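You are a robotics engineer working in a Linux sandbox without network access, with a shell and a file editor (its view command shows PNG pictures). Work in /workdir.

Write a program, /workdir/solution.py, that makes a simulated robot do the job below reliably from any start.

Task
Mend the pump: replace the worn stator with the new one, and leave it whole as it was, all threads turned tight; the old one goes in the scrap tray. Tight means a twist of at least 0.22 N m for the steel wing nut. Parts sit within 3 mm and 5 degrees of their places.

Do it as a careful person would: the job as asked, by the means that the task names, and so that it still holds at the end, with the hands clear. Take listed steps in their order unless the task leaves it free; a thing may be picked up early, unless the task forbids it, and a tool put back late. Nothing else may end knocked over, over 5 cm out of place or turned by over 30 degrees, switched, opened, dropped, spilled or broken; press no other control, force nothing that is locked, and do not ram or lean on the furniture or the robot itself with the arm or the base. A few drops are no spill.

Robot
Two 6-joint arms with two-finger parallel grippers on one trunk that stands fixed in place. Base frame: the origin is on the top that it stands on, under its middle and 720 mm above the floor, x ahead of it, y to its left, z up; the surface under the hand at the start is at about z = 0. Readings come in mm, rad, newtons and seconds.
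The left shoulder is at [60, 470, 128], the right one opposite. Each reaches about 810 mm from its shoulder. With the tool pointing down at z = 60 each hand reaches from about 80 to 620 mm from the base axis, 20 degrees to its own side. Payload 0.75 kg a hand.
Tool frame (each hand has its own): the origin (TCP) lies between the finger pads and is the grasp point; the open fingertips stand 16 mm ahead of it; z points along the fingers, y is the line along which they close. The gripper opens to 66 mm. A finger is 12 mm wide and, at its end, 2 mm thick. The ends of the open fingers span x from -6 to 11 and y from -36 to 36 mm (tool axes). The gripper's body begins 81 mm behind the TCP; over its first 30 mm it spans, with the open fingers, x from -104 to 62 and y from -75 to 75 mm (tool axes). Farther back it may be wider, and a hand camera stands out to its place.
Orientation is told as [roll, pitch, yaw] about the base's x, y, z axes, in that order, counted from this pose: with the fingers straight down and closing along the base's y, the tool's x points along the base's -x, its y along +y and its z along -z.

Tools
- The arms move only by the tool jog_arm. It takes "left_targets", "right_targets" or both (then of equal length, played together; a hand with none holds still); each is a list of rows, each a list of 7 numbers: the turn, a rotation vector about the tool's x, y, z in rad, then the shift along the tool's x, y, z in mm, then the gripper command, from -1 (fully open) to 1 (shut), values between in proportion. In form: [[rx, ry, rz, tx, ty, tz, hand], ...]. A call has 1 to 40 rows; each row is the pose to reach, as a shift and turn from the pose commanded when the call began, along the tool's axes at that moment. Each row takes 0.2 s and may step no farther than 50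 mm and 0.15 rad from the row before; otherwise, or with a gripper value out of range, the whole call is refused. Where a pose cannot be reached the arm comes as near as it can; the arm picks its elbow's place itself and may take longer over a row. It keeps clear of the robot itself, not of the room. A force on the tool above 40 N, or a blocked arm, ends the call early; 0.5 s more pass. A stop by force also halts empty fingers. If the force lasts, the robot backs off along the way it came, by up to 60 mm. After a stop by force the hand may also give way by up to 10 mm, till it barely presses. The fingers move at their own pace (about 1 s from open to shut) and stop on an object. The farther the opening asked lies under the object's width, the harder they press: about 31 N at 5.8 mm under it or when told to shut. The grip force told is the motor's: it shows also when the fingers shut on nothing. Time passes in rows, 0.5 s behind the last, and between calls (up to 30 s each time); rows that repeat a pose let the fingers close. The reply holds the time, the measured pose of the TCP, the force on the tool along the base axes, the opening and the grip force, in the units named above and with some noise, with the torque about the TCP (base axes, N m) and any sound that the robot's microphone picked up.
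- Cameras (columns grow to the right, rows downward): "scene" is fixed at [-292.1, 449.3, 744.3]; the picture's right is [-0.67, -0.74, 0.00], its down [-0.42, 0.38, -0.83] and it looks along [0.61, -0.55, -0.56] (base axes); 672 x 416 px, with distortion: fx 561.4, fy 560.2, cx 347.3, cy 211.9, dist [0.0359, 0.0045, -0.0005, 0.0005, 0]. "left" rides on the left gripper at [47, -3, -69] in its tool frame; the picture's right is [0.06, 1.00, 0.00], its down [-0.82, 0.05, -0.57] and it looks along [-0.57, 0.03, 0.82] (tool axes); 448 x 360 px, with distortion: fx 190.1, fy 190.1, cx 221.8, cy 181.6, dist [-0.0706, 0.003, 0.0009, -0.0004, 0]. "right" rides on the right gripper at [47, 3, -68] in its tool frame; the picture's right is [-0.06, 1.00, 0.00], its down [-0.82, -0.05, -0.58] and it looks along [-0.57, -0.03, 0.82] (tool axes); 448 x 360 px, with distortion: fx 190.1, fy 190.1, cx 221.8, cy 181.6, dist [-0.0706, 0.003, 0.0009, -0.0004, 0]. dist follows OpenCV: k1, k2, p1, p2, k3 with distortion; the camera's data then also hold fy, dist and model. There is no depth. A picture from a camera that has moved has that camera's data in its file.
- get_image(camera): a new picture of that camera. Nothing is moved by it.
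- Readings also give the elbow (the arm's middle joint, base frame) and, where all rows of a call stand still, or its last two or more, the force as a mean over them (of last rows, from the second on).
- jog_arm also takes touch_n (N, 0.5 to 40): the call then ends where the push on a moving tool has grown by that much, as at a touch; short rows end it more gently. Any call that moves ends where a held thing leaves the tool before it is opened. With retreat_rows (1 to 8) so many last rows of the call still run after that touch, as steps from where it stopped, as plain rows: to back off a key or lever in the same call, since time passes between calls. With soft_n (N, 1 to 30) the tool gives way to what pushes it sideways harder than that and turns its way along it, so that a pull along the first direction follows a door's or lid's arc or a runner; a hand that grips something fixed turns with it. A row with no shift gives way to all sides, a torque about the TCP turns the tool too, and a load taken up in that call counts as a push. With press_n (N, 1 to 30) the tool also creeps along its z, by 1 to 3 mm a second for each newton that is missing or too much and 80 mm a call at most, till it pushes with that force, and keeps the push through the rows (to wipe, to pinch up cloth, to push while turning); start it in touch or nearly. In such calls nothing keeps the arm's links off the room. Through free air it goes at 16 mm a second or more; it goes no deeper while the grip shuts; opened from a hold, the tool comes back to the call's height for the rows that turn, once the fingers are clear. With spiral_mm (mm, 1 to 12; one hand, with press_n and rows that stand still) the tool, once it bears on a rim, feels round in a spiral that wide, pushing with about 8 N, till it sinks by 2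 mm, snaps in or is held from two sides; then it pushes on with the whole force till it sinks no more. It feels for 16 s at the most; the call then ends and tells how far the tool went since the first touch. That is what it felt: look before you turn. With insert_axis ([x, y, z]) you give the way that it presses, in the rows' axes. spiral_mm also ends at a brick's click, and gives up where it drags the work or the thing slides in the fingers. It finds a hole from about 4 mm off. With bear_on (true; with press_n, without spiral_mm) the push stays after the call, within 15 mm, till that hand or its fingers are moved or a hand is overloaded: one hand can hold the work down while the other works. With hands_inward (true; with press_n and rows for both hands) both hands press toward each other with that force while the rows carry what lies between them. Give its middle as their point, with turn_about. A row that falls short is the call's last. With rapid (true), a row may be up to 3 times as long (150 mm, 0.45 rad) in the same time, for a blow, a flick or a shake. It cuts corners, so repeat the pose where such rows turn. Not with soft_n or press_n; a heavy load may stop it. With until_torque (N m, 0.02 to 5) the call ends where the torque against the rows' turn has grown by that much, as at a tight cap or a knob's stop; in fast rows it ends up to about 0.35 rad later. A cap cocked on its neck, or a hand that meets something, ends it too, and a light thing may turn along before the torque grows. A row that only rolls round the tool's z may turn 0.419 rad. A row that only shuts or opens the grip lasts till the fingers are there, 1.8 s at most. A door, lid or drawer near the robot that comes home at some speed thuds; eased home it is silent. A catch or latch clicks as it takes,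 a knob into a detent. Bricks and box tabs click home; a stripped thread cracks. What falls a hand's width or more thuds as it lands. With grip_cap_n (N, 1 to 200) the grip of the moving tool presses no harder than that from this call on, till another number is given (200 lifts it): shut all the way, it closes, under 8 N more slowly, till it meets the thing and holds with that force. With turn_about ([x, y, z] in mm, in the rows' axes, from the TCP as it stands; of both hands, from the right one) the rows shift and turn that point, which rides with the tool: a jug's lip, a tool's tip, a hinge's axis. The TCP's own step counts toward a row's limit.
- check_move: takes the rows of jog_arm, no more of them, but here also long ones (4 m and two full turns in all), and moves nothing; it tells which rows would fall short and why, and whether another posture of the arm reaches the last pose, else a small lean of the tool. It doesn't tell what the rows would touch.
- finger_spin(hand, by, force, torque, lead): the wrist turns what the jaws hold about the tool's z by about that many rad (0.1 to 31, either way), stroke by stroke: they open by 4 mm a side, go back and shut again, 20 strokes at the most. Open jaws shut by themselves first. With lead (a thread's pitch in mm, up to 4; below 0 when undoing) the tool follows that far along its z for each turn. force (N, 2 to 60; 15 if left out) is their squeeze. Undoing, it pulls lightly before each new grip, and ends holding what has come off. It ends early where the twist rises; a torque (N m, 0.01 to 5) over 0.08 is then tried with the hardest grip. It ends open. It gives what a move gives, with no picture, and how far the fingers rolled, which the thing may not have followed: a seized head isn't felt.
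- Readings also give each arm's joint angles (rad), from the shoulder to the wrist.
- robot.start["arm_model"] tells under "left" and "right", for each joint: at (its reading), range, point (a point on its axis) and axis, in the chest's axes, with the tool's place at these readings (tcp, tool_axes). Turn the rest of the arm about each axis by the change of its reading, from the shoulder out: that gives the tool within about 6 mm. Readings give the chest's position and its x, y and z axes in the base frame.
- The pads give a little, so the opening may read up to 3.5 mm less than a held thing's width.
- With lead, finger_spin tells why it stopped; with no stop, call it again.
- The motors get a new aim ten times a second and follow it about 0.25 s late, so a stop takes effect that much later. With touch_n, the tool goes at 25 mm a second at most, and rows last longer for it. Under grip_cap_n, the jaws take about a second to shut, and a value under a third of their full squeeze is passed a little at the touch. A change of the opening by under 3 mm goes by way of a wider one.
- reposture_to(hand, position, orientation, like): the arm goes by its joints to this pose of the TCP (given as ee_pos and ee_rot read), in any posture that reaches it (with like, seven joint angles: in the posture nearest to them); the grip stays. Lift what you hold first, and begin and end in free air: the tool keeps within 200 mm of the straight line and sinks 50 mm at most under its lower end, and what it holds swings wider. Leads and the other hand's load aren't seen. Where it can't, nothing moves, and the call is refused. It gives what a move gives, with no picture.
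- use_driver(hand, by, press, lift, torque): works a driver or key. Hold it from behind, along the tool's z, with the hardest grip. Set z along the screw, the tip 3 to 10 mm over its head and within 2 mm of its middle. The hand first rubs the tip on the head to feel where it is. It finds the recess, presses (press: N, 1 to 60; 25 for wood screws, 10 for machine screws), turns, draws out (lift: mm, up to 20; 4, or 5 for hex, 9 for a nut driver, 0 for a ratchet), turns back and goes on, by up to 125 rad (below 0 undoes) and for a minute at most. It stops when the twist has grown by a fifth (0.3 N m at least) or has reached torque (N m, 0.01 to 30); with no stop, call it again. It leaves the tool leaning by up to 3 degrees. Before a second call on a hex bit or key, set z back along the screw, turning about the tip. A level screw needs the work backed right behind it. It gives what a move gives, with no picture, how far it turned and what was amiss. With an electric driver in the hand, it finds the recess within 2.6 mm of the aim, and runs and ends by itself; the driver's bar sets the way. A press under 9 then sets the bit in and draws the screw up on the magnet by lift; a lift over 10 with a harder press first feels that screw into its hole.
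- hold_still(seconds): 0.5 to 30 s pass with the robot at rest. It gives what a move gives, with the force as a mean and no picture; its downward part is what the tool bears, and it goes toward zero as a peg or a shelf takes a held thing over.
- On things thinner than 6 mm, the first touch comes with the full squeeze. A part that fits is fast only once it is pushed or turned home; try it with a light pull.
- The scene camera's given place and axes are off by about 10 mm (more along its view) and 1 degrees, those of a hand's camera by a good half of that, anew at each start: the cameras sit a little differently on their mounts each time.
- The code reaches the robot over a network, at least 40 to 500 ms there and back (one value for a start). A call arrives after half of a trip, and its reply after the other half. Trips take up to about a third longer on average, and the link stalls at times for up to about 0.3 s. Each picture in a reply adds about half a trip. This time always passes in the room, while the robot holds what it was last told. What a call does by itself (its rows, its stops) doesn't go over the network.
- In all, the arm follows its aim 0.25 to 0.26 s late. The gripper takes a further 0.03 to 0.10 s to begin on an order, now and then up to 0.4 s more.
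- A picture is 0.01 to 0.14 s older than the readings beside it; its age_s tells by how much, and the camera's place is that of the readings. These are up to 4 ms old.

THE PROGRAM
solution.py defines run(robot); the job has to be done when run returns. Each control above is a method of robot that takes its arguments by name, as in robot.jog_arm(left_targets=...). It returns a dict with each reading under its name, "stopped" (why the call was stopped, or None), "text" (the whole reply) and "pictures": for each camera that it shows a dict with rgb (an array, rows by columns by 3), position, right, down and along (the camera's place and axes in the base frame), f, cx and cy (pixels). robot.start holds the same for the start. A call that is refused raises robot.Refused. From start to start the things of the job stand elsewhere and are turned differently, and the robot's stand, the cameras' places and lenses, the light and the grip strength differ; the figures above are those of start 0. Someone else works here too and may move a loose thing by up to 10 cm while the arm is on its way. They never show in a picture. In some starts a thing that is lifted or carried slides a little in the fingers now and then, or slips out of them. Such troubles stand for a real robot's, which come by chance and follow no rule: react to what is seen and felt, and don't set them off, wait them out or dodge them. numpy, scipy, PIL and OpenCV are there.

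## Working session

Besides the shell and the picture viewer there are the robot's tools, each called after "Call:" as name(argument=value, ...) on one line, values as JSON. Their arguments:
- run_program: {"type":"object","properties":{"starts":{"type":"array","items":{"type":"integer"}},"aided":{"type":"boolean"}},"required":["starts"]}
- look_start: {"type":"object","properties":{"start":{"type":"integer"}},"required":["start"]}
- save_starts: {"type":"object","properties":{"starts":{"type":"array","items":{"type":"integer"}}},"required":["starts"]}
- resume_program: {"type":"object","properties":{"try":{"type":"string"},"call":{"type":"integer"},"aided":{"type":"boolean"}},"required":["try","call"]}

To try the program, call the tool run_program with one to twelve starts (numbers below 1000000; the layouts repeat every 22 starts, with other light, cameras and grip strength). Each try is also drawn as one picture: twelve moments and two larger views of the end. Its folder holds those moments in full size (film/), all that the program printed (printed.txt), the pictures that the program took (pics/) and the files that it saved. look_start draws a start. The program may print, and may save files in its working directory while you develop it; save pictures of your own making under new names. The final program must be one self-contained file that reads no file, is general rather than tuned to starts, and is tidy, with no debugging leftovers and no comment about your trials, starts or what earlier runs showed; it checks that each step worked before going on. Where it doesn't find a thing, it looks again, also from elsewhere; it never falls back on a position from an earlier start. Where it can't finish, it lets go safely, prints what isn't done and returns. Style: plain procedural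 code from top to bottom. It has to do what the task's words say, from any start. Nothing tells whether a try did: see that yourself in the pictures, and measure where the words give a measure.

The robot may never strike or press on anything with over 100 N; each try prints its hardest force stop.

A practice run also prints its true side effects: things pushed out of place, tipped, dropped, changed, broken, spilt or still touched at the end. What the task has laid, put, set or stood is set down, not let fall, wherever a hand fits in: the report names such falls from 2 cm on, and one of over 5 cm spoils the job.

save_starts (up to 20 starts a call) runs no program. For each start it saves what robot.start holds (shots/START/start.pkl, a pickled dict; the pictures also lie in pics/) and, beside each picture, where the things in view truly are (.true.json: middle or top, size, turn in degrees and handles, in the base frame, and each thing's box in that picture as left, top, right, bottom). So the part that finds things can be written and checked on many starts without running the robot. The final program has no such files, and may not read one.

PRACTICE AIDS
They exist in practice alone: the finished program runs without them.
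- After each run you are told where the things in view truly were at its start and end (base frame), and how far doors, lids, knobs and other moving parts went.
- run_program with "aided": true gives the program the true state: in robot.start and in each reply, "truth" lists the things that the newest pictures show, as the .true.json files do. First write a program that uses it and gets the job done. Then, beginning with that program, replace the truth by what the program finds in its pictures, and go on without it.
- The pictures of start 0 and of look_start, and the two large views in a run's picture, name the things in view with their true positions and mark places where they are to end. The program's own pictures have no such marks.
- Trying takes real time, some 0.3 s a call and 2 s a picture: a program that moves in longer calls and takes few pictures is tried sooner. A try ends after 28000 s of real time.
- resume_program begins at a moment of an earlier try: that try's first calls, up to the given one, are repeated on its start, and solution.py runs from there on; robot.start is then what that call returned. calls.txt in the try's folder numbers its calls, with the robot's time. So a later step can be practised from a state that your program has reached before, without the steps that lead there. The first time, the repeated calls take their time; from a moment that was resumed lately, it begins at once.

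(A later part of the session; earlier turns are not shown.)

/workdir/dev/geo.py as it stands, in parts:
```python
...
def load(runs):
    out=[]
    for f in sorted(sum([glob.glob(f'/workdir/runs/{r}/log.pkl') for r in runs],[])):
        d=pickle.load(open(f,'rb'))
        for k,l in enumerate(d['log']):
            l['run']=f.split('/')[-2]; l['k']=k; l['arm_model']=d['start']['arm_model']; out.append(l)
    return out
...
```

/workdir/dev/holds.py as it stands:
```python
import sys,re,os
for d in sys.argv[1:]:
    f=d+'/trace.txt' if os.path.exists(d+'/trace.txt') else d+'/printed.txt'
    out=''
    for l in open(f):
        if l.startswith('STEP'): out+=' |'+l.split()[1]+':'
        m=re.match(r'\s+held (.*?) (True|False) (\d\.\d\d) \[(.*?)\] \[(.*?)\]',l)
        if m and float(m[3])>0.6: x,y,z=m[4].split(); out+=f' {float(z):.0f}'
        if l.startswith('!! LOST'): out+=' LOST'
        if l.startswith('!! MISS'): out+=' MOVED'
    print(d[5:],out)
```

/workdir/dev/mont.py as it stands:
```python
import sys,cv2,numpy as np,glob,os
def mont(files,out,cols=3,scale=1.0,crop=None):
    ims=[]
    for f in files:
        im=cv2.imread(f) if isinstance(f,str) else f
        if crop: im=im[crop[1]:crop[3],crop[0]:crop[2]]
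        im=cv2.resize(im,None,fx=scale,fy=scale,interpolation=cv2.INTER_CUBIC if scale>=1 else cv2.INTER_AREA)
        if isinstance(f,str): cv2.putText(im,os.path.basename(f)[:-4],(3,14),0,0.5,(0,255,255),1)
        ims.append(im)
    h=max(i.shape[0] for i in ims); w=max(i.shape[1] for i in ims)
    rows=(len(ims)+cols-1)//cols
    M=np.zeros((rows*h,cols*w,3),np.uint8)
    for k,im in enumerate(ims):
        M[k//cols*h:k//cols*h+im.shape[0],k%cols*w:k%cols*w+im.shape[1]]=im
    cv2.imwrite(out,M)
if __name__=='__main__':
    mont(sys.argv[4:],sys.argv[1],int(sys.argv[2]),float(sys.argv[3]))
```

Call:
run_program(starts=[103,110,115,116,117,118,119,120,121,122,123,124], aided=true)

```text
start 103: the program ran to its end; ended at 1050 s after 616 calls; force stops 0; side effects: none; picture: runs/027_start103/film.png
truly, at the start (base frame, mm): new stator middle [286.0, 219.0, 36.0], turned -96.0 degrees; pump seal ring middle [277.0, 0.0, 122.0], turned -90.0 degrees; pump outlet flange middle [277.0, 0.0, 153.0], turned -90.0 degrees; steel wing nut middle [277.0, 62.0, 151.0], turned -90.0 degrees; steel wing nut middle [277.0, -62.0, 151.0], turned -90.0 degrees; worn stator middle [277.0, 0.0, 80.0], turned -90.0 degrees; scrap tray top [201.0, -197.0, 4.0], turned -102.0 degrees; scrap tray middle [201.0, -197.0, 20.0], turned -102.0 degrees; mould yoke middle [325.0, 369.0, 9.0], turned -90.0 degrees
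truly, at the end (base frame, mm): new stator middle [278.0, -1.0, 80.0], turned -110.0 degrees; pump seal ring middle [277.0, -1.0, 122.0], turned -105.0 degrees; pump outlet flange middle [276.0, 0.0, 153.0], turned -90.0 degrees; steel wing nut middle [277.0, 62.0, 151.0], turned -118.0 degrees; steel wing nut middle [277.0, -62.0, 152.0], turned -20.0 degrees; worn stator middle [201.0, -196.0, 40.0], turned -87.0 degrees; scrap tray middle [201.0, -197.0, 20.0], turned -102.0 degrees; mould yoke middle [325.0, 369.0, 9.0], turned -90.0 degrees; mould yoke middle [325.0, 425.0, 9.0], turned -90.0 degrees; mould partition middle [242.0, 487.0, 29.0], turned -90.0 degrees; mould partition middle [328.0, 487.0, 29.0], turned -90.0 degrees; mould partition middle [242.0, 529.0, 29.0], turned -90.0 degrees; mould partition middle [328.0, 529.0, 29.0], turned -90.0 degrees; mould partition middle [328.0, 571.0, 29.0], turned -90.0 degrees; mould partition middle [328.0, 613.0, 29.0], turned -90.0 degrees
slant False /workdir/runs/027_start103
The pump is mended.

start 110: the program ran to its end; ended at 989 s after 611 calls; force stops 0; side effects: none; picture: runs/027_start110/film.png
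truly, at the start (base frame, mm): new stator middle [370.0, 200.0, 36.0], turned -101.0 degrees; pump seal ring middle [277.0, 0.0, 122.0], turned -90.0 degrees; pump outlet flange middle [277.0, 0.0, 153.0], turned -90.0 degrees; steel wing nut middle [277.0, 62.0, 151.0], turned -90.0 degrees; steel wing nut middle [277.0, -62.0, 151.0], turned -90.0 degrees; worn stator middle [277.0, 0.0, 80.0], turned -90.0 degrees; scrap tray top [219.0, -249.0, 4.0], turned -120.0 degrees; scrap tray middle [219.0, -249.0, 20.0], turned -120.0 degrees; mould yoke middle [325.0, 369.0, 9.0], turned -90.0 degrees
truly, at the end (base frame, mm): new stator middle [276.0, -1.0, 80.0], turned -114.0 degrees; pump seal ring middle [277.0, 0.0, 122.0], turned 135.0 degrees; pump outlet flange middle [276.0, 0.0, 153.0], turned -90.0 degrees; steel wing nut middle [277.0, 62.0, 151.0], turned -129.0 degrees; steel wing nut middle [277.0, -62.0, 152.0], turned 1.0 degrees; worn stator middle [217.0, -251.0, 40.0], turned -90.0 degrees; scrap tray top [219.0, -249.0, 4.0], turned -120.0 degrees; scrap tray middle [219.0, -249.0, 20.0], turned -120.0 degrees; mould yoke middle [325.0, 369.0, 9.0], turned -90.0 degrees; mould yoke middle [325.0, 425.0, 9.0], turned -90.0 degrees; mould partition middle [242.0, 487.0, 29.0], turned -90.0 degrees; mould partition middle [328.0, 487.0, 29.0], turned -90.0 degrees; mould partition middle [242.0, 529.0, 29.0], turned -90.0 degrees; mould partition middle [328.0, 529.0, 29.0], turned -90.0 degrees; pump leaflet middle [537.0, -417.0, 133.0], turned -88.0 degrees; mould partition middle [328.0, 571.0, 29.0], turned -90.0 degrees
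slant False /workdir/runs/027_start110
The pump is mended.

start 115: the program ran to its end; ended at 1201 s after 773 calls; force stops 0; side effects: none; picture: runs/027_start115/film.png
truly, at the start (base frame, mm): new stator middle [313.0, 222.0, 36.0], turned -106.0 degrees; pump seal ring middle [277.0, 0.0, 122.0], turned -90.0 degrees; pump outlet flange middle [277.0, 0.0, 153.0], turned -90.0 degrees; steel wing nut middle [277.0, 62.0, 151.0], turned -90.0 degrees; steel wing nut middle [277.0, -62.0, 151.0], turned -90.0 degrees; worn stator middle [277.0, 0.0, 80.0], turned -90.0 degrees; scrap tray top [291.0, -244.0, 4.0], turned -79.0 degrees; scrap tray middle [291.0, -244.0, 20.0], turned -79.0 degrees; mould yoke middle [325.0, 369.0, 9.0], turned -90.0 degrees; pump leaflet middle [505.0, -407.0, 133.0], turned -85.0 degrees
truly, at the end (base frame, mm): new stator middle [277.0, -1.0, 80.0], turned -129.0 degrees; pump seal ring middle [277.0, 0.0, 122.0], turned -90.0 degrees; pump outlet flange middle [276.0, 0.0, 153.0], turned -90.0 degrees; steel wing nut middle [277.0, 62.0, 151.0], turned -116.0 degrees; steel wing nut middle [277.0, -62.0, 152.0], turned -48.0 degrees; worn stator middle [291.0, -244.0, 40.0], turned -108.0 degrees; scrap tray top [291.0, -244.0, 4.0], turned -79.0 degrees; scrap tray middle [291.0, -244.0, 20.0], turned -79.0 degrees; mould yoke middle [325.0, 369.0, 9.0], turned -90.0 degrees; mould yoke middle [325.0, 425.0, 9.0], turned -90.0 degrees; mould partition middle [242.0, 487.0, 29.0], turned -90.0 degrees; mould partition middle [328.0, 487.0, 29.0], turned -90.0 degrees; pump leaflet middle [505.0, -407.0, 133.0], turned -85.0 degrees; mould partition middle [328.0, 529.0, 29.0], turned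 -90.0 degrees; mould partition middle [328.0, 571.0, 29.0], turned -90.0 degrees
slant True /workdir/runs/027_start115
The pump is mended.

start 116: the program ran to its end; ended at 1253 s after 770 calls; force stops 0; side effects: none; picture: runs/027_start116/film.png
truly, at the start (base frame, mm): new stator middle [282.0, 140.0, 36.0], turned -91.0 degrees; pump outlet flange middle [277.0, -50.0, 153.0], turned -90.0 degrees; steel wing nut middle [277.0, 12.0, 151.0], turned -90.0 degrees; steel wing nut middle [277.0, -112.0, 151.0], turned -90.0 degrees; worn stator middle [277.0, -50.0, 80.0], turned -90.0 degrees; scrap tray top [353.0, -284.0, 4.0], turned -69.0 degrees; scrap tray middle [353.0, -284.0, 20.0], turned -69.0 degrees; mould yoke middle [325.0, 319.0, 9.0], turned -90.0 degrees; mould yoke middle [325.0, 375.0, 9.0], turned -90.0 degrees
truly, at the end (base frame, mm): new stator middle [278.0, -51.0, 80.0], turned -106.0 degrees; pump seal ring middle [276.0, -49.0, 122.0], turned -83.0 degrees; pump outlet flange middle [277.0, -49.0, 153.0], turned -90.0 degrees; steel wing nut middle [277.0, 12.0, 151.0], turned -122.0 degrees; steel wing nut middle [277.0, -112.0, 152.0], turned -21.0 degrees; worn stator middle [352.0, -283.0, 40.0], turned -113.0 degrees; scrap tray top [354.0, -284.0, 4.0], turned -69.0 degrees; mould partition middle [242.0, 437.0, 29.0], turned -90.0 degrees; mould yoke middle [325.0, 319.0, 9.0], turned -90.0 degrees; mould yoke middle [325.0, 375.0, 9.0], turned -90.0 degrees; scrap tray middle [354.0, -284.0, 20.0], turned -69.0 degrees; mould partition middle [328.0, 437.0, 29.0], turned -90.0 degrees; mould partition middle [242.0, 479.0, 29.0], turned -90.0 degrees; mould partition middle [328.0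, 479.0, 29.0], turned -90.0 degrees; mould partition middle [242.0, 521.0, 29.0], turned -90.0 degrees; mould partition middle [328.0, 521.0, 29.0], turned -90.0 degrees
slant True /workdir/runs/027_start116
The pump is mended.

start 117: the program ran to its end; ended at 1228 s after 785 calls; force stops 0; side effects: none; picture: runs/027_start117/film.png
truly, at the start (base frame, mm): new stator middle [381.0, 196.0, 36.0], turned -122.0 degrees; pump outlet flange middle [277.0, 0.0, 153.0], turned -90.0 degrees; steel wing nut middle [277.0, 62.0, 151.0], turned -90.0 degrees; steel wing nut middle [277.0, -62.0, 151.0], turned -90.0 degrees; worn stator middle [277.0, 0.0, 80.0], turned -90.0 degrees; scrap tray top [139.0, -174.0, 4.0], turned -68.0 degrees; scrap tray middle [139.0, -174.0, 20.0], turned -68.0 degrees; mould yoke middle [325.0, 369.0, 9.0], turned -90.0 degrees; mould yoke middle [325.0, 425.0, 9.0], turned -90.0 degrees
truly, at the end (base frame, mm): new stator middle [277.0, 0.0, 80.0], turned -143.0 degrees; pump seal ring middle [278.0, 1.0, 122.0], turned -106.0 degrees; pump outlet flange middle [276.0, 0.0, 153.0], turned -90.0 degrees; steel wing nut middle [277.0, 62.0, 151.0], turned -121.0 degrees; steel wing nut middle [277.0, -62.0, 152.0], turned -7.0 degrees; worn stator middle [136.0, -176.0, 40.0], turned -68.0 degrees; scrap tray top [139.0, -174.0, 4.0], turned -68.0 degrees; mould yoke middle [325.0, 369.0, 9.0], turned -90.0 degrees; mould yoke middle [325.0, 425.0, 9.0], turned -90.0 degrees; mould partition middle [242.0, 487.0, 29.0], turned -90.0 degrees; scrap tray middle [139.0, -174.0, 20.0], turned -68.0 degrees; mould partition middle [328.0, 487.0, 29.0], turned -90.0 degrees; mould partition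 middle [242.0, 529.0, 29.0], turned -90.0 degrees; mould partition middle [328.0, 529.0, 29.0], turned -90.0 degrees; mould partition middle [242.0, 571.0, 29.0], turned -90.0 degrees; mould partition middle [328.0, 571.0, 29.0], turned -90.0 degrees
slant True /workdir/runs/027_start117
The pump is mended.

start 118: the program ran to its end; ended at 712 s after 370 calls; force stops 0; side effects: none; picture: runs/027_start118/film.png
truly, at the start (base frame, mm): new stator middle [175.0, 155.0, 36.0], turned -96.0 degrees; pump seal ring middle [277.0, -50.0, 122.0], turned -90.0 degrees; pump outlet flange middle [277.0, -50.0, 153.0], turned -90.0 degrees; steel wing nut middle [277.0, 12.0, 151.0], turned -90.0 degrees; steel wing nut middle [277.0, -112.0, 151.0], turned -90.0 degrees; worn stator middle [277.0, -50.0, 80.0], turned -90.0 degrees; scrap tray top [217.0, -263.0, 4.0], turned -70.0 degrees; mould partition middle [328.0, 479.0, 29.0], turned -90.0 degrees; mould partition middle [328.0, 437.0, 29.0], turned -90.0 degrees; mould partition middle [242.0, 479.0, 29.0], turned -90.0 degrees; mould partition middle [328.0, 521.0, 29.0], turned -90.0 degrees; mould partition middle [242.0, 437.0, 29.0], turned -90.0 degrees; mould partition middle [242.0, 521.0, 29.0], turned -90.0 degrees; mould partition middle [328.0, 563.0, 29.0], turned -90.0 degrees; mould partition middle [242.0, 563.0, 29.0], turned -90.0 degrees; mould yoke middle [325.0, 375.0, 9.0], turned -90.0 degrees
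truly, at the end (base frame, mm): new stator middle [142.0, 75.0, 26.0], turned -111.0 degrees; pump seal ring middle [147.0, 11.0, 6.0], turned -60.0 degrees; pump outlet flange middle [424.0, -110.0, 26.0], turned -90.0 degrees; steel wing nut middle [362.0, 95.0, 12.0], turned -60.0 degrees; steel wing nut middle [145.0, -122.0, 12.0], turned -90.0 degrees; worn stator middle [217.0, -262.0, 40.0], turned -100.0 degrees; scrap tray top [218.0, -263.0, 4.0], turned -70.0 degrees; scrap tray middle [218.0, -263.0, 20.0], turned -70.0 degrees; mould partition middle [242.0, 437.0, 29.0], turned -90.0 degrees; mould yoke middle [325.0, 319.0, 9.0], turned -90.0 degrees; mould yoke middle [325.0, 375.0, 9.0], turned -90.0 degrees; mould partition middle [328.0, 437.0, 29.0], turned -90.0 degrees; mould partition middle [242.0, 479.0, 29.0], turned -90.0 degrees; mould partition middle [328.0, 479.0, 29.0], turned -90.0 degrees; mould partition middle [242.0, 521.0, 29.0], turned -90.0 degrees; mould partition middle [328.0, 521.0, 29.0], turned -90.0 degrees
slant True /workdir/runs/027_start118
The new stator has slipped from the fingers.
Stopped: the new stator is not to be found.
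Traceback (most recent call last):
  File "/workdir/src/j_job.py", line 81, in transfer
    if put(arm):
       ~~~^^^^^
  File "/workdir/src/h_handle.py", line 305, in fit_on
    if not enter(arm, place, seat[2, 3]):
           ~~~~~^^^^^^^^^^^^^^^^^^^^^^^^
  File "/workdir/src/h_handle.py", line 276, in enter
    travel(arm, at(entry + HOVER))
    ~~~~~~^^^^^^^^^^^^^^^^^^^^^^^^
  File "/workdir/src/g_room.py", line 115, in travel
    steer(arm, goal)
    ~~~~~^^^^^^^^^^^
  File "/workdir/src/g_room.py", line 99, in steer
    check_hold(arm)
    ~~~~~~~~~~^^^^^
  File "/workdir/src/h_handle.py", line 24, in check_hold
    raise Lost()
<run_path>.Lost

During handling of the above exception, another exception occurred:

Traceback (most recent call last):
  File "/workdir/src/j_job.py", line 165, in run
    step(job)
    ~~~~^^^^^
  File "/workdir/src/j_job.py", line 118, in mend
    transfer(nearest_arm(job, parts["new"]["pose"]), parts["new"], fit_on)
    ~~~~~~~~^^^^^^^^^^^^^^^^^^^^^^^^^^^^^^^^^^^^^^^^^^^^^^^^^^^^^^^^^^^^^^
  File "<string>", line 18, in g
  File "/workdir/src/j_job.py", line 86, in transfer
    recover(next(hand for hand in arm["job"]["arms"] if hand["held"]))
    ~~~~~~~^^^^^^^^^^^^^^^^^^^^^^^^^^^^^^^^^^^^^^^^^^^^^^^^^^^^^^^^^^^
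  File "<string>", line 50, in recover
  File "/workdir/src/h_handle.py", line 327, in recover
    hunt(arm["job"], part)
    ~~~~^^^^^^^^^^^^^^^^^^
  File "/workdir/src/h_handle.py", line 120, in hunt
    raise Unfinished(f"the {part['name']} is not to be found")
<run_path>.Unfinished: the new stator is not to be found
Not done: fitting the new stator; putting back the ring and the flange; tightening the wing nuts.

start 119: the program ran to its end; ended at 1064 s after 683 calls; force stops 0; side effects: none; picture: runs/027_start119/film.png
truly, at the start (base frame, mm): new stator middle [206.0, 192.0, 36.0], turned -68.0 degrees; pump seal ring middle [277.0, 0.0, 122.0], turned -90.0 degrees; pump outlet flange middle [277.0, 0.0, 153.0], turned -90.0 degrees; steel wing nut middle [277.0, 62.0, 151.0], turned -90.0 degrees; steel wing nut middle [277.0, -62.0, 151.0], turned -90.0 degrees; worn stator middle [277.0, 0.0, 80.0], turned -90.0 degrees; scrap tray top [302.0, -259.0, 4.0], turned -101.0 degrees; scrap tray middle [302.0, -259.0, 20.0], turned -101.0 degrees; mould yoke middle [325.0, 369.0, 9.0], turned -90.0 degrees; mould yoke middle [325.0, 425.0, 9.0], turned -90.0 degrees
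truly, at the end (base frame, mm): new stator middle [278.0, 0.0, 80.0], turned -68.0 degrees; pump seal ring middle [277.0, 0.0, 122.0], turned -89.0 degrees; pump outlet flange middle [277.0, 1.0, 153.0], turned -90.0 degrees; steel wing nut middle [277.0, 62.0, 151.0], turned -119.0 degrees; steel wing nut middle [277.0, -62.0, 152.0], turned -56.0 degrees; worn stator middle [304.0, -259.0, 40.0], turned -116.0 degrees; scrap tray top [302.0, -259.0, 4.0], turned -101.0 degrees; scrap tray middle [302.0, -259.0, 20.0], turned -101.0 degrees; mould yoke middle [325.0, 369.0, 9.0], turned -90.0 degrees; mould yoke middle [325.0, 425.0, 9.0], turned -90.0 degrees; mould partition middle [242.0, 487.0, 29.0], turned -90.0 degrees; mould partition middle [328.0, 487.0, 29.0], turned -90.0 degrees; mould partition middle [242.0, 529.0, 29.0], turned -90.0 degrees; mould partition middle [328.0, 529.0, 29.0], turned -90.0 degrees
slant False /workdir/runs/027_start119
The pump is mended.

start 120: the program ran to its end; ended at 1227 s after 616 calls; force stops 0; side effects: none; picture: runs/027_start120/film.png
truly, at the start (base frame, mm): new stator middle [196.0, 204.0, 36.0], turned -72.0 degrees; pump seal ring middle [277.0, 0.0, 122.0], turned -90.0 degrees; pump outlet flange middle [277.0, 0.0, 153.0], turned -90.0 degrees; steel wing nut middle [277.0, 62.0, 151.0], turned -90.0 degrees; steel wing nut middle [277.0, -62.0, 151.0], turned -90.0 degrees; worn stator middle [277.0, 0.0, 80.0], turned -90.0 degrees; scrap tray top [193.0, -210.0, 4.0], turned -90.0 degrees; scrap tray middle [193.0, -210.0, 20.0], turned -90.0 degrees; mould yoke middle [325.0, 369.0, 9.0], turned -90.0 degrees
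truly, at the end (base frame, mm): new stator middle [276.0, -1.0, 80.0], turned -74.0 degrees; pump seal ring middle [277.0, 1.0, 122.0], turned -91.0 degrees; pump outlet flange middle [277.0, 0.0, 153.0], turned -90.0 degrees; steel wing nut middle [277.0, 62.0, 151.0], turned -116.0 degrees; steel wing nut middle [277.0, -62.0, 152.0], turned -38.0 degrees; worn stator middle [193.0, -211.0, 40.0], turned -89.0 degrees; scrap tray top [193.0, -210.0, 4.0], turned -90.0 degrees; scrap tray middle [193.0, -210.0, 20.0], turned -90.0 degrees; mould yoke middle [325.0, 369.0, 9.0], turned -90.0 degrees; mould yoke middle [325.0, 425.0, 9.0], turned -90.0 degrees; mould partition middle [242.0, 487.0, 29.0], turned -90.0 degrees; mould partition middle [328.0, 487.0, 29.0], turned -90.0 degrees; mould partition middle [242.0, 529.0, 29.0], turned -90.0 degrees; mould partition middle [328.0, 529.0, 29.0], turned -90.0 degrees; mould partition middle [242.0, 571.0, 29.0], turned -90.0 degrees; pump leaflet middle [551.0, -386.0, 133.0], turned -77.0 degrees
slant False /workdir/runs/027_start120
The pump is mended.

start 121: the program ran to its end; ended at 1579 s after 609 calls; force stops 0; side effects: none; picture: runs/027_start121/film.png
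truly, at the start (base frame, mm): new stator middle [327.0, 141.0, 36.0], turned -100.0 degrees; pump seal ring middle [277.0, -50.0, 122.0], turned -90.0 degrees; pump outlet flange middle [277.0, -50.0, 153.0], turned -90.0 degrees; steel wing nut middle [277.0, 12.0, 151.0], turned -90.0 degrees; steel wing nut middle [277.0, -112.0, 151.0], turned -90.0 degrees; worn stator middle [277.0, -50.0, 80.0], turned -90.0 degrees; scrap tray top [388.0, -266.0, 4.0], turned -126.0 degrees; mould partition middle [328.0, 479.0, 29.0], turned -90.0 degrees; mould partition middle [328.0, 437.0, 29.0], turned -90.0 degrees; mould partition middle [242.0, 479.0, 29.0], turned -90.0 degrees; mould partition middle [328.0, 521.0, 29.0], turned -90.0 degrees; mould partition middle [242.0, 437.0, 29.0], turned -90.0 degrees; mould partition middle [242.0, 521.0, 29.0], turned -90.0 degrees; mould partition middle [328.0, 563.0, 29.0], turned -90.0 degrees; mould partition middle [242.0, 563.0, 29.0], turned -90.0 degrees; mould yoke middle [325.0, 375.0, 9.0], turned -90.0 degrees
truly, at the end (base frame, mm): new stator middle [278.0, -51.0, 80.0], turned -113.0 degrees; pump seal ring middle [277.0, -49.0, 122.0], turned -90.0 degrees; pump outlet flange middle [278.0, -49.0, 154.0], turned -90.0 degrees; steel wing nut middle [187.0, 18.0, 8.0], turned -146.0 degrees; steel wing nut middle [277.0, -112.0, 152.0], turned 68.0 degrees; worn stator middle [387.0, -266.0, 40.0], turned -112.0 degrees; scrap tray top [388.0, -266.0, 4.0], turned -126.0 degrees; mould yoke middle [325.0, 319.0, 9.0], turned -90.0 degrees; mould partition middle [242.0, 437.0, 29.0], turned -90.0 degrees; mould yoke middle [325.0, 375.0, 9.0], turned -90.0 degrees; mould partition middle [328.0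, 437.0, 29.0], turned -90.0 degrees; mould partition middle [242.0, 479.0, 29.0], turned -90.0 degrees; scrap tray middle [388.0, -266.0, 20.0], turned -126.0 degrees; mould partition middle [328.0, 479.0, 29.0], turned -90.0 degrees; mould partition middle [242.0, 521.0, 29.0], turned -90.0 degrees; mould partition middle [328.0, 521.0, 29.0], turned -90.0 degrees
slant False /workdir/runs/027_start121
The left wing nut has slipped from the fingers.
Stopped: the left wing nut could not be gripped.
Traceback (most recent call last):
  File "/workdir/src/j_job.py", line 165, in run
    step(job)
    ~~~~^^^^^
  File "/workdir/src/j_job.py", line 124, in mend
    transfer(nut_arm(job, nut), nut, screw_on)
    ~~~~~~~~^^^^^^^^^^^^^^^^^^^^^^^^^^^^^^^^^^
  File "<string>", line 18, in g
  File "/workdir/src/j_job.py", line 80, in transfer
    pick(arm, part)
    ~~~~^^^^^^^^^^^
  File "/workdir/src/h_handle.py", line 196, in pick
    raise Unfinished(f"the {part['name']} could not be gripped")
<run_path>.Unfinished: the left wing nut could not be gripped
Not done: tightening the wing nuts.

start 122: the program ran to its end; ended at 1192 s after 616 calls; force stops 0; side effects: none; picture: runs/027_start122/film.png
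truly, at the start (base frame, mm): new stator middle [246.0, 175.0, 36.0], turned -125.0 degrees; pump seal ring middle [277.0, -50.0, 122.0], turned -90.0 degrees; pump outlet flange middle [277.0, -50.0, 153.0], turned -90.0 degrees; steel wing nut middle [277.0, 12.0, 151.0], turned -90.0 degrees; steel wing nut middle [277.0, -112.0, 151.0], turned -90.0 degrees; worn stator middle [277.0, -50.0, 80.0], turned -90.0 degrees; scrap tray top [289.0, -288.0, 4.0], turned -54.0 degrees; mould partition middle [328.0, 479.0, 29.0], turned -90.0 degrees; mould partition middle [328.0, 437.0, 29.0], turned -90.0 degrees; mould partition middle [328.0, 521.0, 29.0], turned -90.0 degrees; mould partition middle [242.0, 479.0, 29.0], turned -90.0 degrees; mould partition middle [242.0, 437.0, 29.0], turned -90.0 degrees; mould partition middle [242.0, 521.0, 29.0], turned -90.0 degrees; mould partition middle [328.0, 563.0, 29.0], turned -90.0 degrees; mould partition middle [242.0, 563.0, 29.0], turned -90.0 degrees; scrap tray middle [289.0, -288.0, 20.0], turned -54.0 degrees
truly, at the end (base frame, mm): new stator middle [277.0, -51.0, 80.0], turned -126.0 degrees; pump seal ring middle [278.0, -50.0, 122.0], turned -91.0 degrees; pump outlet flange middle [277.0, -50.0, 153.0], turned -90.0 degrees; steel wing nut middle [277.0, 12.0, 151.0], turned -127.0 degrees; steel wing nut middle [277.0, -112.0, 152.0], turned -8.0 degrees; worn stator middle [288.0, -286.0, 40.0], turned -113.0 degrees; scrap tray top [290.0, -288.0, 4.0], turned -54.0 degrees; scrap tray middle [290.0, -288.0, 20.0], turned -54.0 degrees; mould yoke middle [325.0, 319.0, 9.0], turned -90.0 degrees; mould yoke middle [325.0, 375.0, 9.0], turned -90.0 degrees; mould partition middle [328.0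, 437.0, 29.0], turned -90.0 degrees; mould partition middle [328.0, 479.0, 29.0], turned -90.0 degrees; mould partition middle [328.0, 521.0, 29.0], turned -90.0 degrees; mould partition middle [328.0, 563.0, 29.0], turned -90.0 degrees; pump leaflet middle [540.0, -433.0, 133.0], turned -84.0 degrees
slant False /workdir/runs/027_start122
The pump is mended.

start 123: the program ran to its end; ended at 999 s after 620 calls; force stops 0; side effects: none; picture: runs/027_start123/film.png
truly, at the start (base frame, mm): new stator middle [365.0, 142.0, 36.0], turned -112.0 degrees; pump seal ring middle [277.0, -50.0, 122.0], turned -90.0 degrees; pump outlet flange middle [277.0, -50.0, 153.0], turned -90.0 degrees; steel wing nut middle [277.0, 12.0, 151.0], turned -90.0 degrees; steel wing nut middle [277.0, -112.0, 151.0], turned -90.0 degrees; worn stator middle [277.0, -50.0, 80.0], turned -90.0 degrees; scrap tray top [183.0, -269.0, 4.0], turned -118.0 degrees; mould partition middle [328.0, 479.0, 29.0], turned -90.0 degrees; mould partition middle [328.0, 437.0, 29.0], turned -90.0 degrees; mould partition middle [242.0, 479.0, 29.0], turned -90.0 degrees; mould partition middle [328.0, 521.0, 29.0], turned -90.0 degrees; mould partition middle [242.0, 437.0, 29.0], turned -90.0 degrees; mould partition middle [242.0, 521.0, 29.0], turned -90.0 degrees; mould partition middle [328.0, 563.0, 29.0], turned -90.0 degrees; mould partition middle [242.0, 563.0, 29.0], turned -90.0 degrees; mould yoke middle [325.0, 375.0, 9.0], turned -90.0 degrees
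truly, at the end (base frame, mm): new stator middle [278.0, -50.0, 80.0], turned -127.0 degrees; pump seal ring middle [278.0, -51.0, 122.0], turned -75.0 degrees; pump outlet flange middle [277.0, -50.0, 154.0], turned -90.0 degrees; steel wing nut middle [277.0, 12.0, 151.0], turned -137.0 degrees; steel wing nut middle [277.0, -112.0, 152.0], turned 8.0 degrees; worn stator middle [179.0, -277.0, 40.0], turned -103.0 degrees; scrap tray top [183.0, -269.0, 4.0], turned -118.0 degrees; scrap tray middle [183.0, -269.0, 20.0], turned -118.0 degrees; mould yoke middle [325.0, 319.0, 9.0], turned -90.0 degrees; mould yoke middle [325.0, 375.0, 9.0], turned -90.0 degrees; mould partition middle [328.0, 437.0, 29.0], turned -90.0 degrees; mould partition middle [328.0, 479.0, 29.0], turned -90.0 degrees; mould partition middle [328.0, 521.0, 29.0], turned -90.0 degrees; mould partition middle [328.0, 563.0, 29.0], turned -90.0 degrees; pump leaflet middle [567.0, -427.0, 133.0], turned -86.0 degrees
slant False /workdir/runs/027_start123
The pump is mended.

start 124: the program ran to its end; ended at 1002 s after 623 calls; force stops 0; side effects: none; picture: runs/027_start124/film.png
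truly, at the start (base frame, mm): new stator middle [292.0, 176.0, 36.0], turned -123.0 degrees; pump outlet flange middle [277.0, -50.0, 153.0], turned -90.0 degrees; steel wing nut middle [277.0, 12.0, 151.0], turned -90.0 degrees; steel wing nut middle [277.0, -112.0, 151.0], turned -90.0 degrees; worn stator middle [277.0, -50.0, 80.0], turned -90.0 degrees; scrap tray top [133.0, -196.0, 4.0], turned -71.0 degrees; scrap tray middle [133.0, -196.0, 20.0], turned -71.0 degrees; mould yoke middle [325.0, 319.0, 9.0], turned -90.0 degrees; mould yoke middle [325.0, 375.0, 9.0], turned -90.0 degrees
truly, at the end (base frame, mm): new stator middle [277.0, -49.0, 80.0], turned -136.0 degrees; pump seal ring middle [278.0, -50.0, 122.0], turned -90.0 degrees; pump outlet flange middle [277.0, -50.0, 153.0], turned -90.0 degrees; steel wing nut middle [277.0, 12.0, 151.0], turned -121.0 degrees; steel wing nut middle [277.0, -112.0, 152.0], turned -21.0 degrees; worn stator middle [133.0, -194.0, 40.0], turned -70.0 degrees; scrap tray top [133.0, -196.0, 4.0], turned -71.0 degrees; mould yoke middle [325.0, 319.0, 9.0], turned -90.0 degrees; mould partition middle [242.0, 437.0, 29.0], turned -90.0 degrees; mould yoke middle [325.0, 375.0, 9.0], turned -90.0 degrees; mould partition middle [328.0, 437.0, 29.0], turned -90.0 degrees; scrap tray middle [133.0, -196.0, 20.0], turned -71.0 degrees; mould partition middle [242.0, 479.0, 29.0], turned -90.0 degrees; mould partition middle [242.0, 521.0, 29.0], turned -90.0 degrees; mould partition middle [328.0, 521.0, 29.0], turned -90.0 degrees; mould partition middle [242.0, 563.0, 29.0], turned -90.0 degrees
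slant False /workdir/runs/027_start124
The pump is mended.
```

```bash
cd /workdir; python3 dev/holds.py runs/027*; for s in 118 121; do grep -B16 -A3 "!! LOST" runs/027_start$s/trace.txt | grep -v "   lower" | cut -c1-330; echo; done
```

```text
027_start103  |1: 21 20 |2: 20 20 |3: 41 41 |4: 21 21 |5: 66 66 |6: 66 66 66 |7: 24 24 24 |8: 42 49 49 |9: 21 22 22 |10: 21 22 22 |11:
027_start110  |1: 21 22 |2: 22 22 |3: 42 42 |4: 22 21 |5: 65 65 |6: 66 66 66 |7: 25 25 25 |8: 42 42 42 |9: 23 24 24 |10: 20 20 20 |11:
027_start115  |1: 20 20 |2: 21 22 |3: 43 43 |4: 22 22 |5: 65 65 |6: 66 66 66 66 66 |7: 24 24 23 24 24 |8: 41 41 40 40 40 |9: MOVED MOVED 22 22 22 |10: 26 26 20 20 20 |11:
027_start116  |1: 21 21 |2: 19 23 |3: 41 44 |4: 22 22 |5: 66 66 |6: 63 63 64 64 64 |7: 24 24 20 21 21 |8: 40 40 41 41 41 |9: 21 21 21 21 20 |10: 23 22 20 20 21 |11:
027_start117  |1: 16 16 |2: 21 22 |3: 42 42 |4: 24 24 |5: 68 68 |6: 64 64 66 66 66 |7: 22 22 22 22 22 |8: 40 40 42 42 42 42 42 |9: MOVED 26 26 22 22 22 |10: 27 27 20 20 20 |11:
027_start118  |1: 19 18 |2: 21 22 |3: 43 43 |4: 24 23 |5: 65 65 |6: 62 62 66 LOST
027_start119  |1: 19 18 |2: 17 18 |3: 40 40 |4: 24 25 |5: 64 64 |6: 66 66 66 |7: MOVED 23 24 22 23 23 |8: 42 42 42 |9: 21 22 23 |10: 20 20 23 25 26 |11:
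027_start120  |1: 22 20 |2: 21 22 |3: 42 42 |4: 23 23 |5: 66 66 |6: 66 66 66 |7: 24 25 25 |8: 41 41 41 |9: 22 23 22 |10: 22 22 22 |11:
027_start121  |1: 18 18 |2: 20 20 |3: 42 42 |4: 22 22 |5: 66 66 |6: 64 64 64 |7: 23 23 23 |8: 42 42 42 |9: 21 22 21 |10: MOVED LOST MOVED MOVED MOVED MOVED MOVED MOVED MOVED MOVED MOVED MOVED
027_start122  |1: 18 18 |2: 20 20 |3: 43 43 |4: 22 22 |5: 66 66 |6: 65 65 65 |7: 24 24 24 |8: 43 43 43 |9: 23 23 23 |10: 22 22 22 |11:
027_start123  |1: 20 20 |2: 21 20 |3: 42 42 |4: 24 24 |5: 67 67 |6: 65 65 65 |7: 23 23 23 |8: 43 43 43 |9: 21 21 21 |10: 22 22 22 |11:
027_start124  |1: 21 20 |2: 21 22 |3: 43 43 |4: 24 24 |5: 67 67 |6: 65 65 65 |7: 25 25 25 |8: 43 43 43 |9: 22 23 23 |10: 23 23 23 |11:
    look left False 0.76 [0.0 0.1 0.0] [-0.1 -0.0 -0.3]
      colour 0.61
    recognise new stator 1 0.89 [277.5 118.2 -0.6] 60.70
    at grip -0.84 -0.70 0.83 T[278, 118] foot 0 yaw -33 tilt 0
    look left too little of the pump
    held new stator False 0.93 [14.0 -0.4 65.7] [-0.5 0.8 -0.0] at [277.4 116.2 32.0]
    travel left [275.3 120.3 99.1] [275.3 120.3 295.0] [276.6 -45.8 231.9] [276.6 -45.8 220.8] head -59.11 room 24.84 slack 12.50
!! SOUND heard: thud
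!! STOPPED stopped in row 11 (left hand): the held thing left the tool; the commanded pose is now the measured one
      arrived stopped in row 11 (left hand): the held thing left the tool; the commanded pose is now the measured one [-0.5 165.8 75.0] aim-read [0.0 0.0 0.0] droop 14.12
!! LOST new stator time 613.70 tool [276.1 120.0 295.9] new stator [142, 75, 26] yaw -111 tilt 90; pump seal ring [147, 11, 6] yaw -60 tilt 0; pump outlet flange [424, -110, 26] yaw -90 tilt 0; steel wing nut [362, 95, 12] yaw -60 tilt 0; steel wing nut [145, -122, 12] yaw -90 tilt 0; worn stator [217, -262, 40] yaw -100 tilt 0;
    travel left [276.6 122.2 338.5] [267.0 134.6 250.0] head -58.31 room 132.17 slack 88.15
      arrived None [-0.6 1.9 15.2] aim-read [0.6 -2.0 -10.3] droop 0.00
    look left False 0.80 [-0.1 -0.2 0.2] [-1.7 0.6 -0.3]

    grasp left wing nut [15.0 19.5 19.5] 23.27
    travel left [191.9 102.5 71.5] [191.9 102.5 120.0] [159.1 53.6 120.0] [159.1 53.6 73.9] head 8.28 room 25.81 slack 196.79
      arrived None [2.0 2.9 4.2] aim-read [-2.1 -2.8 0.6] droop 0.00
    look left False 0.77 [0.4 -0.3 0.2] [1.1 -1.8 1.0]
    recognise left wing nut 1 0.75 [165.5 48.6 0.1] -74.75
    look left False 0.74 [-0.0 -0.1 0.1] [-0.2 0.0 -0.5]
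    recognise left wing nut 1 0.72 [165.4 48.5 0.2] -74.43
    at grip 0.64 1.55 0.97 T[169, 43] foot 0 yaw -166 tilt 0
!! LOST left wing nut time 885.80 tool [158.9 54.3 54.5] new stator [278, -51, 80] yaw -113 tilt 0; pump seal ring [277, -49, 122] yaw -90 tilt 0; pump outlet flange [278, -49, 154] yaw -90 tilt 0; steel wing nut [172, 45, 37] yaw -164 tilt 25; steel wing nut [277, -112, 152] yaw 68 tilt 0; worn stator [387, -266, 40] yaw -112 t
    travel left [160.0 55.8 94.4] [160.0 55.8 155.0] [160.8 65.6 200.0] [160.8 65.6 200.0] head -74.73 room 32.69 slack 88.70
      arrived None [-2.4 2.8 -0.8] aim-read [2.2 -2.8 5.6] droop 0.00
    look left False 0.77 [-0.0 -0.2 0.1] [-0.5 -0.2 -0.3]
```

```bash
cd /workdir; python3 dev/rep.py runs/027_start{103,110,115,116,117,119,120,122,123,124} | cut -c1-190
```

```text
== runs/027_start103
  s8:419 held outlet flange False 0.34 [3.7 -0.1 42.8] [-0.1 -0.0 -2.0] at [272.1 1.6 188.4]
  s8:420 held outlet flange True 0.86 [2.5 -0.0 48.7] [-0.3 0.1 -8.5] at [273.2 1.5 182.4]
  s9:494 recognise right wing nut 1 0.55 [273.8 -59.5 140.3] 163.96
  min look 0.72 rec 0.70 held 0.34 room 14.1 turned [4.62, 1.62, 0.49]
== runs/027_start110
  s:20 travel right [134.2 -40.5 270.9] [236.8 -97.2 265.0] head 67.48 room 9.05 slack 71.02
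  s10:497 recognise left wing nut 1 0.61 [154.3 123.0 -0.0] -27.95
  s10:503 recognise left wing nut 1 0.57 [155.8 124.1 -0.0] -26.53
  min look 0.68 rec 0.61 held 0.75 room 9.1 turned [4.71, 1.58, 0.47]
== runs/027_start115
  s:27 travel left [195.1 185.5 269.0] [127.3 43.0 265.0] head -15.55 room 9.06 slack 51.56
  s3:177 at grip 0.07 0.45 -3.50 T[277, 0] foot 128 yaw -90 tilt 0
  s6:306 !! SLANT new stator [0.0 -19.5 0.0]
  s7:401 !! SLANT seal ring [0.0 9.7 0.0]
  s8:487 !! SLANT outlet flange [0.0 19.5 0.0]
  s9:570 !! SLANT right wing nut [-17.2 19.5 0.0]
  s9:575 recognise right wing nut 1 0.33 [163.4 -117.2 0.1] -151.99
  s9:576 recognise right wing nut 3 0.45 [168.3 -127.4 0.1] -149.43
  s9:577 !! MISSING right wing nut [162.6 -116.8 0.1] new stator [277, -1, 80] yaw -129 tilt 0; pump seal ring [277, 0, 122] yaw -90 tilt 0; pump outlet flange [277, -1, 154] yaw -90 tilt 0;
  s9:582 look right False 0.53 [-0.0 0.1 0.1] [0.0 0.0 0.5]
  s9:583 look right True 0.59 [-0.7 -0.6 -0.2] [0.8 4.3 -2.7]
  s9:584 recognise right wing nut 1 0.27 [170.1 -132.5 0.1] 29.51
  s9:585 recognise right wing nut 3 0.36 [174.0 -138.5 0.1] 26.52
  s9:586 !! MISSING right wing nut [170.3 -133.2 0.1] new stator [277, -1, 80] yaw -129 tilt 0; pump seal ring [277, 0, 122] yaw -90 tilt 0; pump outlet flange [277, -1, 154] yaw -90 tilt 0;
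  s9:606 held right wing nut False 0.87 [0.3 -0.1 21.5] [0.3 0.0 -6.5] at [183.3 -163.0 32.7]
  s9:638 recognise right wing nut 1 0.43 [271.5 -59.1 140.4] 162.18
  s10:642 !! SLANT left wing nut [17.2 9.7 19.5]
  s10:665 held left wing nut False 0.67 [0.9 -0.5 25.8] [0.1 -0.6 -5.4] at [381.9 119.2 34.1]
  s10:710 held left wing nut False 0.66 [0.4 -0.0 20.1] [-0.3 -0.1 -0.1] at [272.0 64.9 162.2]
  s11:749 recognise left wing nut 1 0.65 [272.6 64.7 140.3] 39.01
  s11:822 recognise left wing nut 1 0.65 [272.5 64.8 139.4] -26.10
  min look 0.53 rec 0.65 held 0.66 room 9.1 turned [4.57, 1.62, 0.46]
== runs/027_start116
  s6:284 !! SLANT new stator [0.0 9.7 0.0]
  s7:381 !! SLANT seal ring [0.0 -19.5 0.0]
  s8:464 !! SLANT outlet flange [0.0 9.7 0.0]
  s9:541 !! SLANT right wing nut [-17.2 -19.5 0.0]
  s9:568 held right wing nut False 0.82 [0.8 -0.0 21.4] [-0.2 0.0 5.6] at [393.7 -122.3 28.9]
  s9:611 held right wing nut False 0.84 [0.6 0.0 20.1] [-0.3 -0.2 6.2] at [275.3 -110.2 163.7]
  s10:637 !! SLANT left wing nut [17.2 9.7 9.7]
  s10:658 held left wing nut False 0.80 [2.2 -0.0 22.6] [-0.6 0.4 -5.3] at [166.8 96.1 29.3]
  min look 0.75 rec 0.73 held 0.77 room 18.3 turned [4.65, 1.72, 0.48]
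== runs/027_start117
  s1:76 held left wing nut False 0.31 [0.2 -1.2 22.2] [-0.0 -0.1 -4.0] at [274.9 66.0 170.8]
  s1:89 set down 3.70 T[156, 119] foot 4 yaw -121 tilt 1
  s6:299 !! SLANT new stator [0.0 -19.5 0.0]
  s6:307 recognise new stator 1 0.25 [379.3 197.8 -0.1] 0.00
  s7:392 !! SLANT seal ring [0.0 9.7 0.0]
  s8:475 !! SLANT outlet flange [0.0 -19.5 0.0]
  s8:541 enter [0.0 0.0] 150.41 [2.9 22.4] T[274, 0] foot 151 yaw -90 tilt 1
  s9:564 !! SLANT right wing nut [-17.2 -9.7 -19.5]
  s9:568 look right False 0.54 [0.1 0.0 0.3] [-0.9 1.8 -3.3]
  s9:570 recognise right wing nut 1 0.01 [358.9 -141.1 0.1] 120.36
  s9:571 recognise right wing nut 3 0.05 [367.2 -152.9 0.1] 163.74
  s9:572 !! MISSING right wing nut [359.3 -141.0 0.1] new stator [277, 0, 80] yaw -143 tilt 0; pump seal ring [278, 1, 122] yaw -105 tilt 0; pump outlet flange [277, 0, 154] yaw -90 tilt 0; 
  s9:578 recognise right wing nut 1 0.44 [272.9 -147.2 0.0] -74.36
  s9:595 held right wing nut False 0.61 [1.0 0.7 26.0] [0.0 -0.5 0.8] at [260.5 -148.1 29.9]
  s10:670 !! SLANT left wing nut [-17.2 -9.7 -19.5]
  s10:691 held left wing nut False 0.65 [-2.2 0.3 27.2] [0.2 1.2 5.3] at [159.1 119.2 30.9]
  min look 0.54 rec 0.67 held 0.31 room 15.1 turned [4.67, 1.68, 0.5]
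== runs/027_start119
  s2:135 held right wing nut False 0.50 [0.2 -0.2 22.4] [-0.2 0.2 2.8] at [281.7 -58.3 169.9]
  s7:359 recognise seal ring 1 0.00 False False
  s7:361 recognise seal ring 1 0.00 False False
  s7:362 !! MISSING seal ring [138.4 52.3 1.4] new stator [278, 0, 80] yaw -68 tilt 0; pump seal ring [97, 113, 6] yaw -29 tilt 0; pump outlet flange [145, -107, 26] yaw -60 tilt 0; steel wi
  s9:514 at grip -2.13 0.33 -2.91 T[387, -134] foot 0 yaw -150 tilt 0
  s10:588 held left wing nut False 0.40 [-1.6 -0.2 20.8] [-0.0 -0.1 3.8] at [282.3 66.8 178.2]
  s10:589 held left wing nut True 0.76 [0.3 -0.3 19.6] [4.6 -0.5 20.6] at [280.5 67.0 179.5]
  s10:602 enter [0.0 0.0] 150.82 [1.6 3.3] T[277, 62] foot 147 yaw -9 tilt 0
  min look 0.71 rec 0.67 held 0.40 room 17.7 turned [4.33, 2.27, 0.46]
== runs/027_start120
  s2:148 held right wing nut False 0.67 [-0.1 -0.1 21.4] [-0.4 -0.1 1.1] at [280.4 -56.7 167.8]
  s2:163 recognise right wing nut 1 0.61 [412.8 -51.8 0.0] 150.69
  s3:182 at grip 0.54 0.74 -4.19 T[277, 0] foot 128 yaw -90 tilt 0
  s3:185 at grip -0.47 -0.68 -5.12 T[277, 0] foot 128 yaw -90 tilt 0
  s5:303 recognise scrap tray 4 0.65 [200.3 -203.3 0.0] 90.70
  s6:313 recognise new stator 1 0.30 [197.4 206.4 -0.0] 0.00
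  s11:650 recognise left wing nut 1 0.64 [280.9 69.9 139.4] -25.98
  min look 0.66 rec 0.61 held 0.67 room 11.7 turned [4.57, 2.04, 0.44]
== runs/027_start122
  min look 0.77 rec 0.69 held 0.77 room 17.3 turned [4.67, 1.53, 0.49]
== runs/027_start123
  s4:205 at grip -0.27 -1.12 -3.41 T[277, -50] foot 116 yaw -90 tilt 0
  s11:659 recognise left wing nut 1 0.59 [279.9 10.0 139.3] -58.26
  min look 0.74 rec 0.70 held 0.74 room 18.6 turned [4.81, 1.23, 0.45]
== runs/027_start124
  min look 0.73 rec 0.70 held 0.74 room 14.4 turned [4.6, 1.83, 0.47]
```

```bash
cd /workdir
python3 - <<'E'
exec(open('/workdir/dev/lib.py').read())
import re
ims=[]
for s,t0,idx in ((118,613,(0,1,2)),(121,886,(0,3,4))):
    PL=[e for e in pickle.load(open(f'runs/027_start{s}/pl.pkl','rb')) if e['t']>t0]
    print(s,len(PL))
    for k in idx: ims.append(cv2.resize(PL[k]['pic']['rgb'][:,:,::-1],None,fx=1.3,fy=1.3,interpolation=cv2.INTER_CUBIC))
cv2.imwrite('/tmp/m.png',np.vstack([np.hstack(ims[:3]),np.hstack(ims[3:])]))
d=pickle.load(open('shots/0/start.pkl','rb')); print(np.array(d['arm_model']['left']['range']),np.array(d['arm_model']['left']['axis']))
E
grep "MISSING" runs/027_start121/trace.txt | tail -1 | cut -c1-400
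```

```text
118 21
121 55
[[-3.05  3.05]
 [-1.82  1.22]
 [ 0.    0.  ]
 [ 0.03  3.11]
 [-3.05  3.05]
 [-1.83  2.2 ]
 [-3.05  3.05]] [[ 0.    0.   -1.  ]
 [ 0.87  0.5   0.  ]
 [ 0.    0.    0.  ]
 [ 0.87  0.5   0.  ]
 [-0.44  0.77 -0.47]
 [ 0.87  0.5  -0.  ]
 [ 0.01 -0.02  1.  ]]
!! MISSING left wing nut [180.5 31.8 0.0] new stator [278, -51, 80] yaw -113 tilt 0; pump seal ring [277, -49, 122] yaw -90 tilt 0; pump outlet flange [278, -49, 154] yaw -90 tilt 0; steel wing nut [187, 18, 8] yaw -146 tilt 90; steel wing nut [277, -112, 152] yaw 68 tilt 0; worn stator [387, -266, 40] yaw -112 tilt 0; scrap tray [388, -266, 20] yaw -126 tilt 0
```

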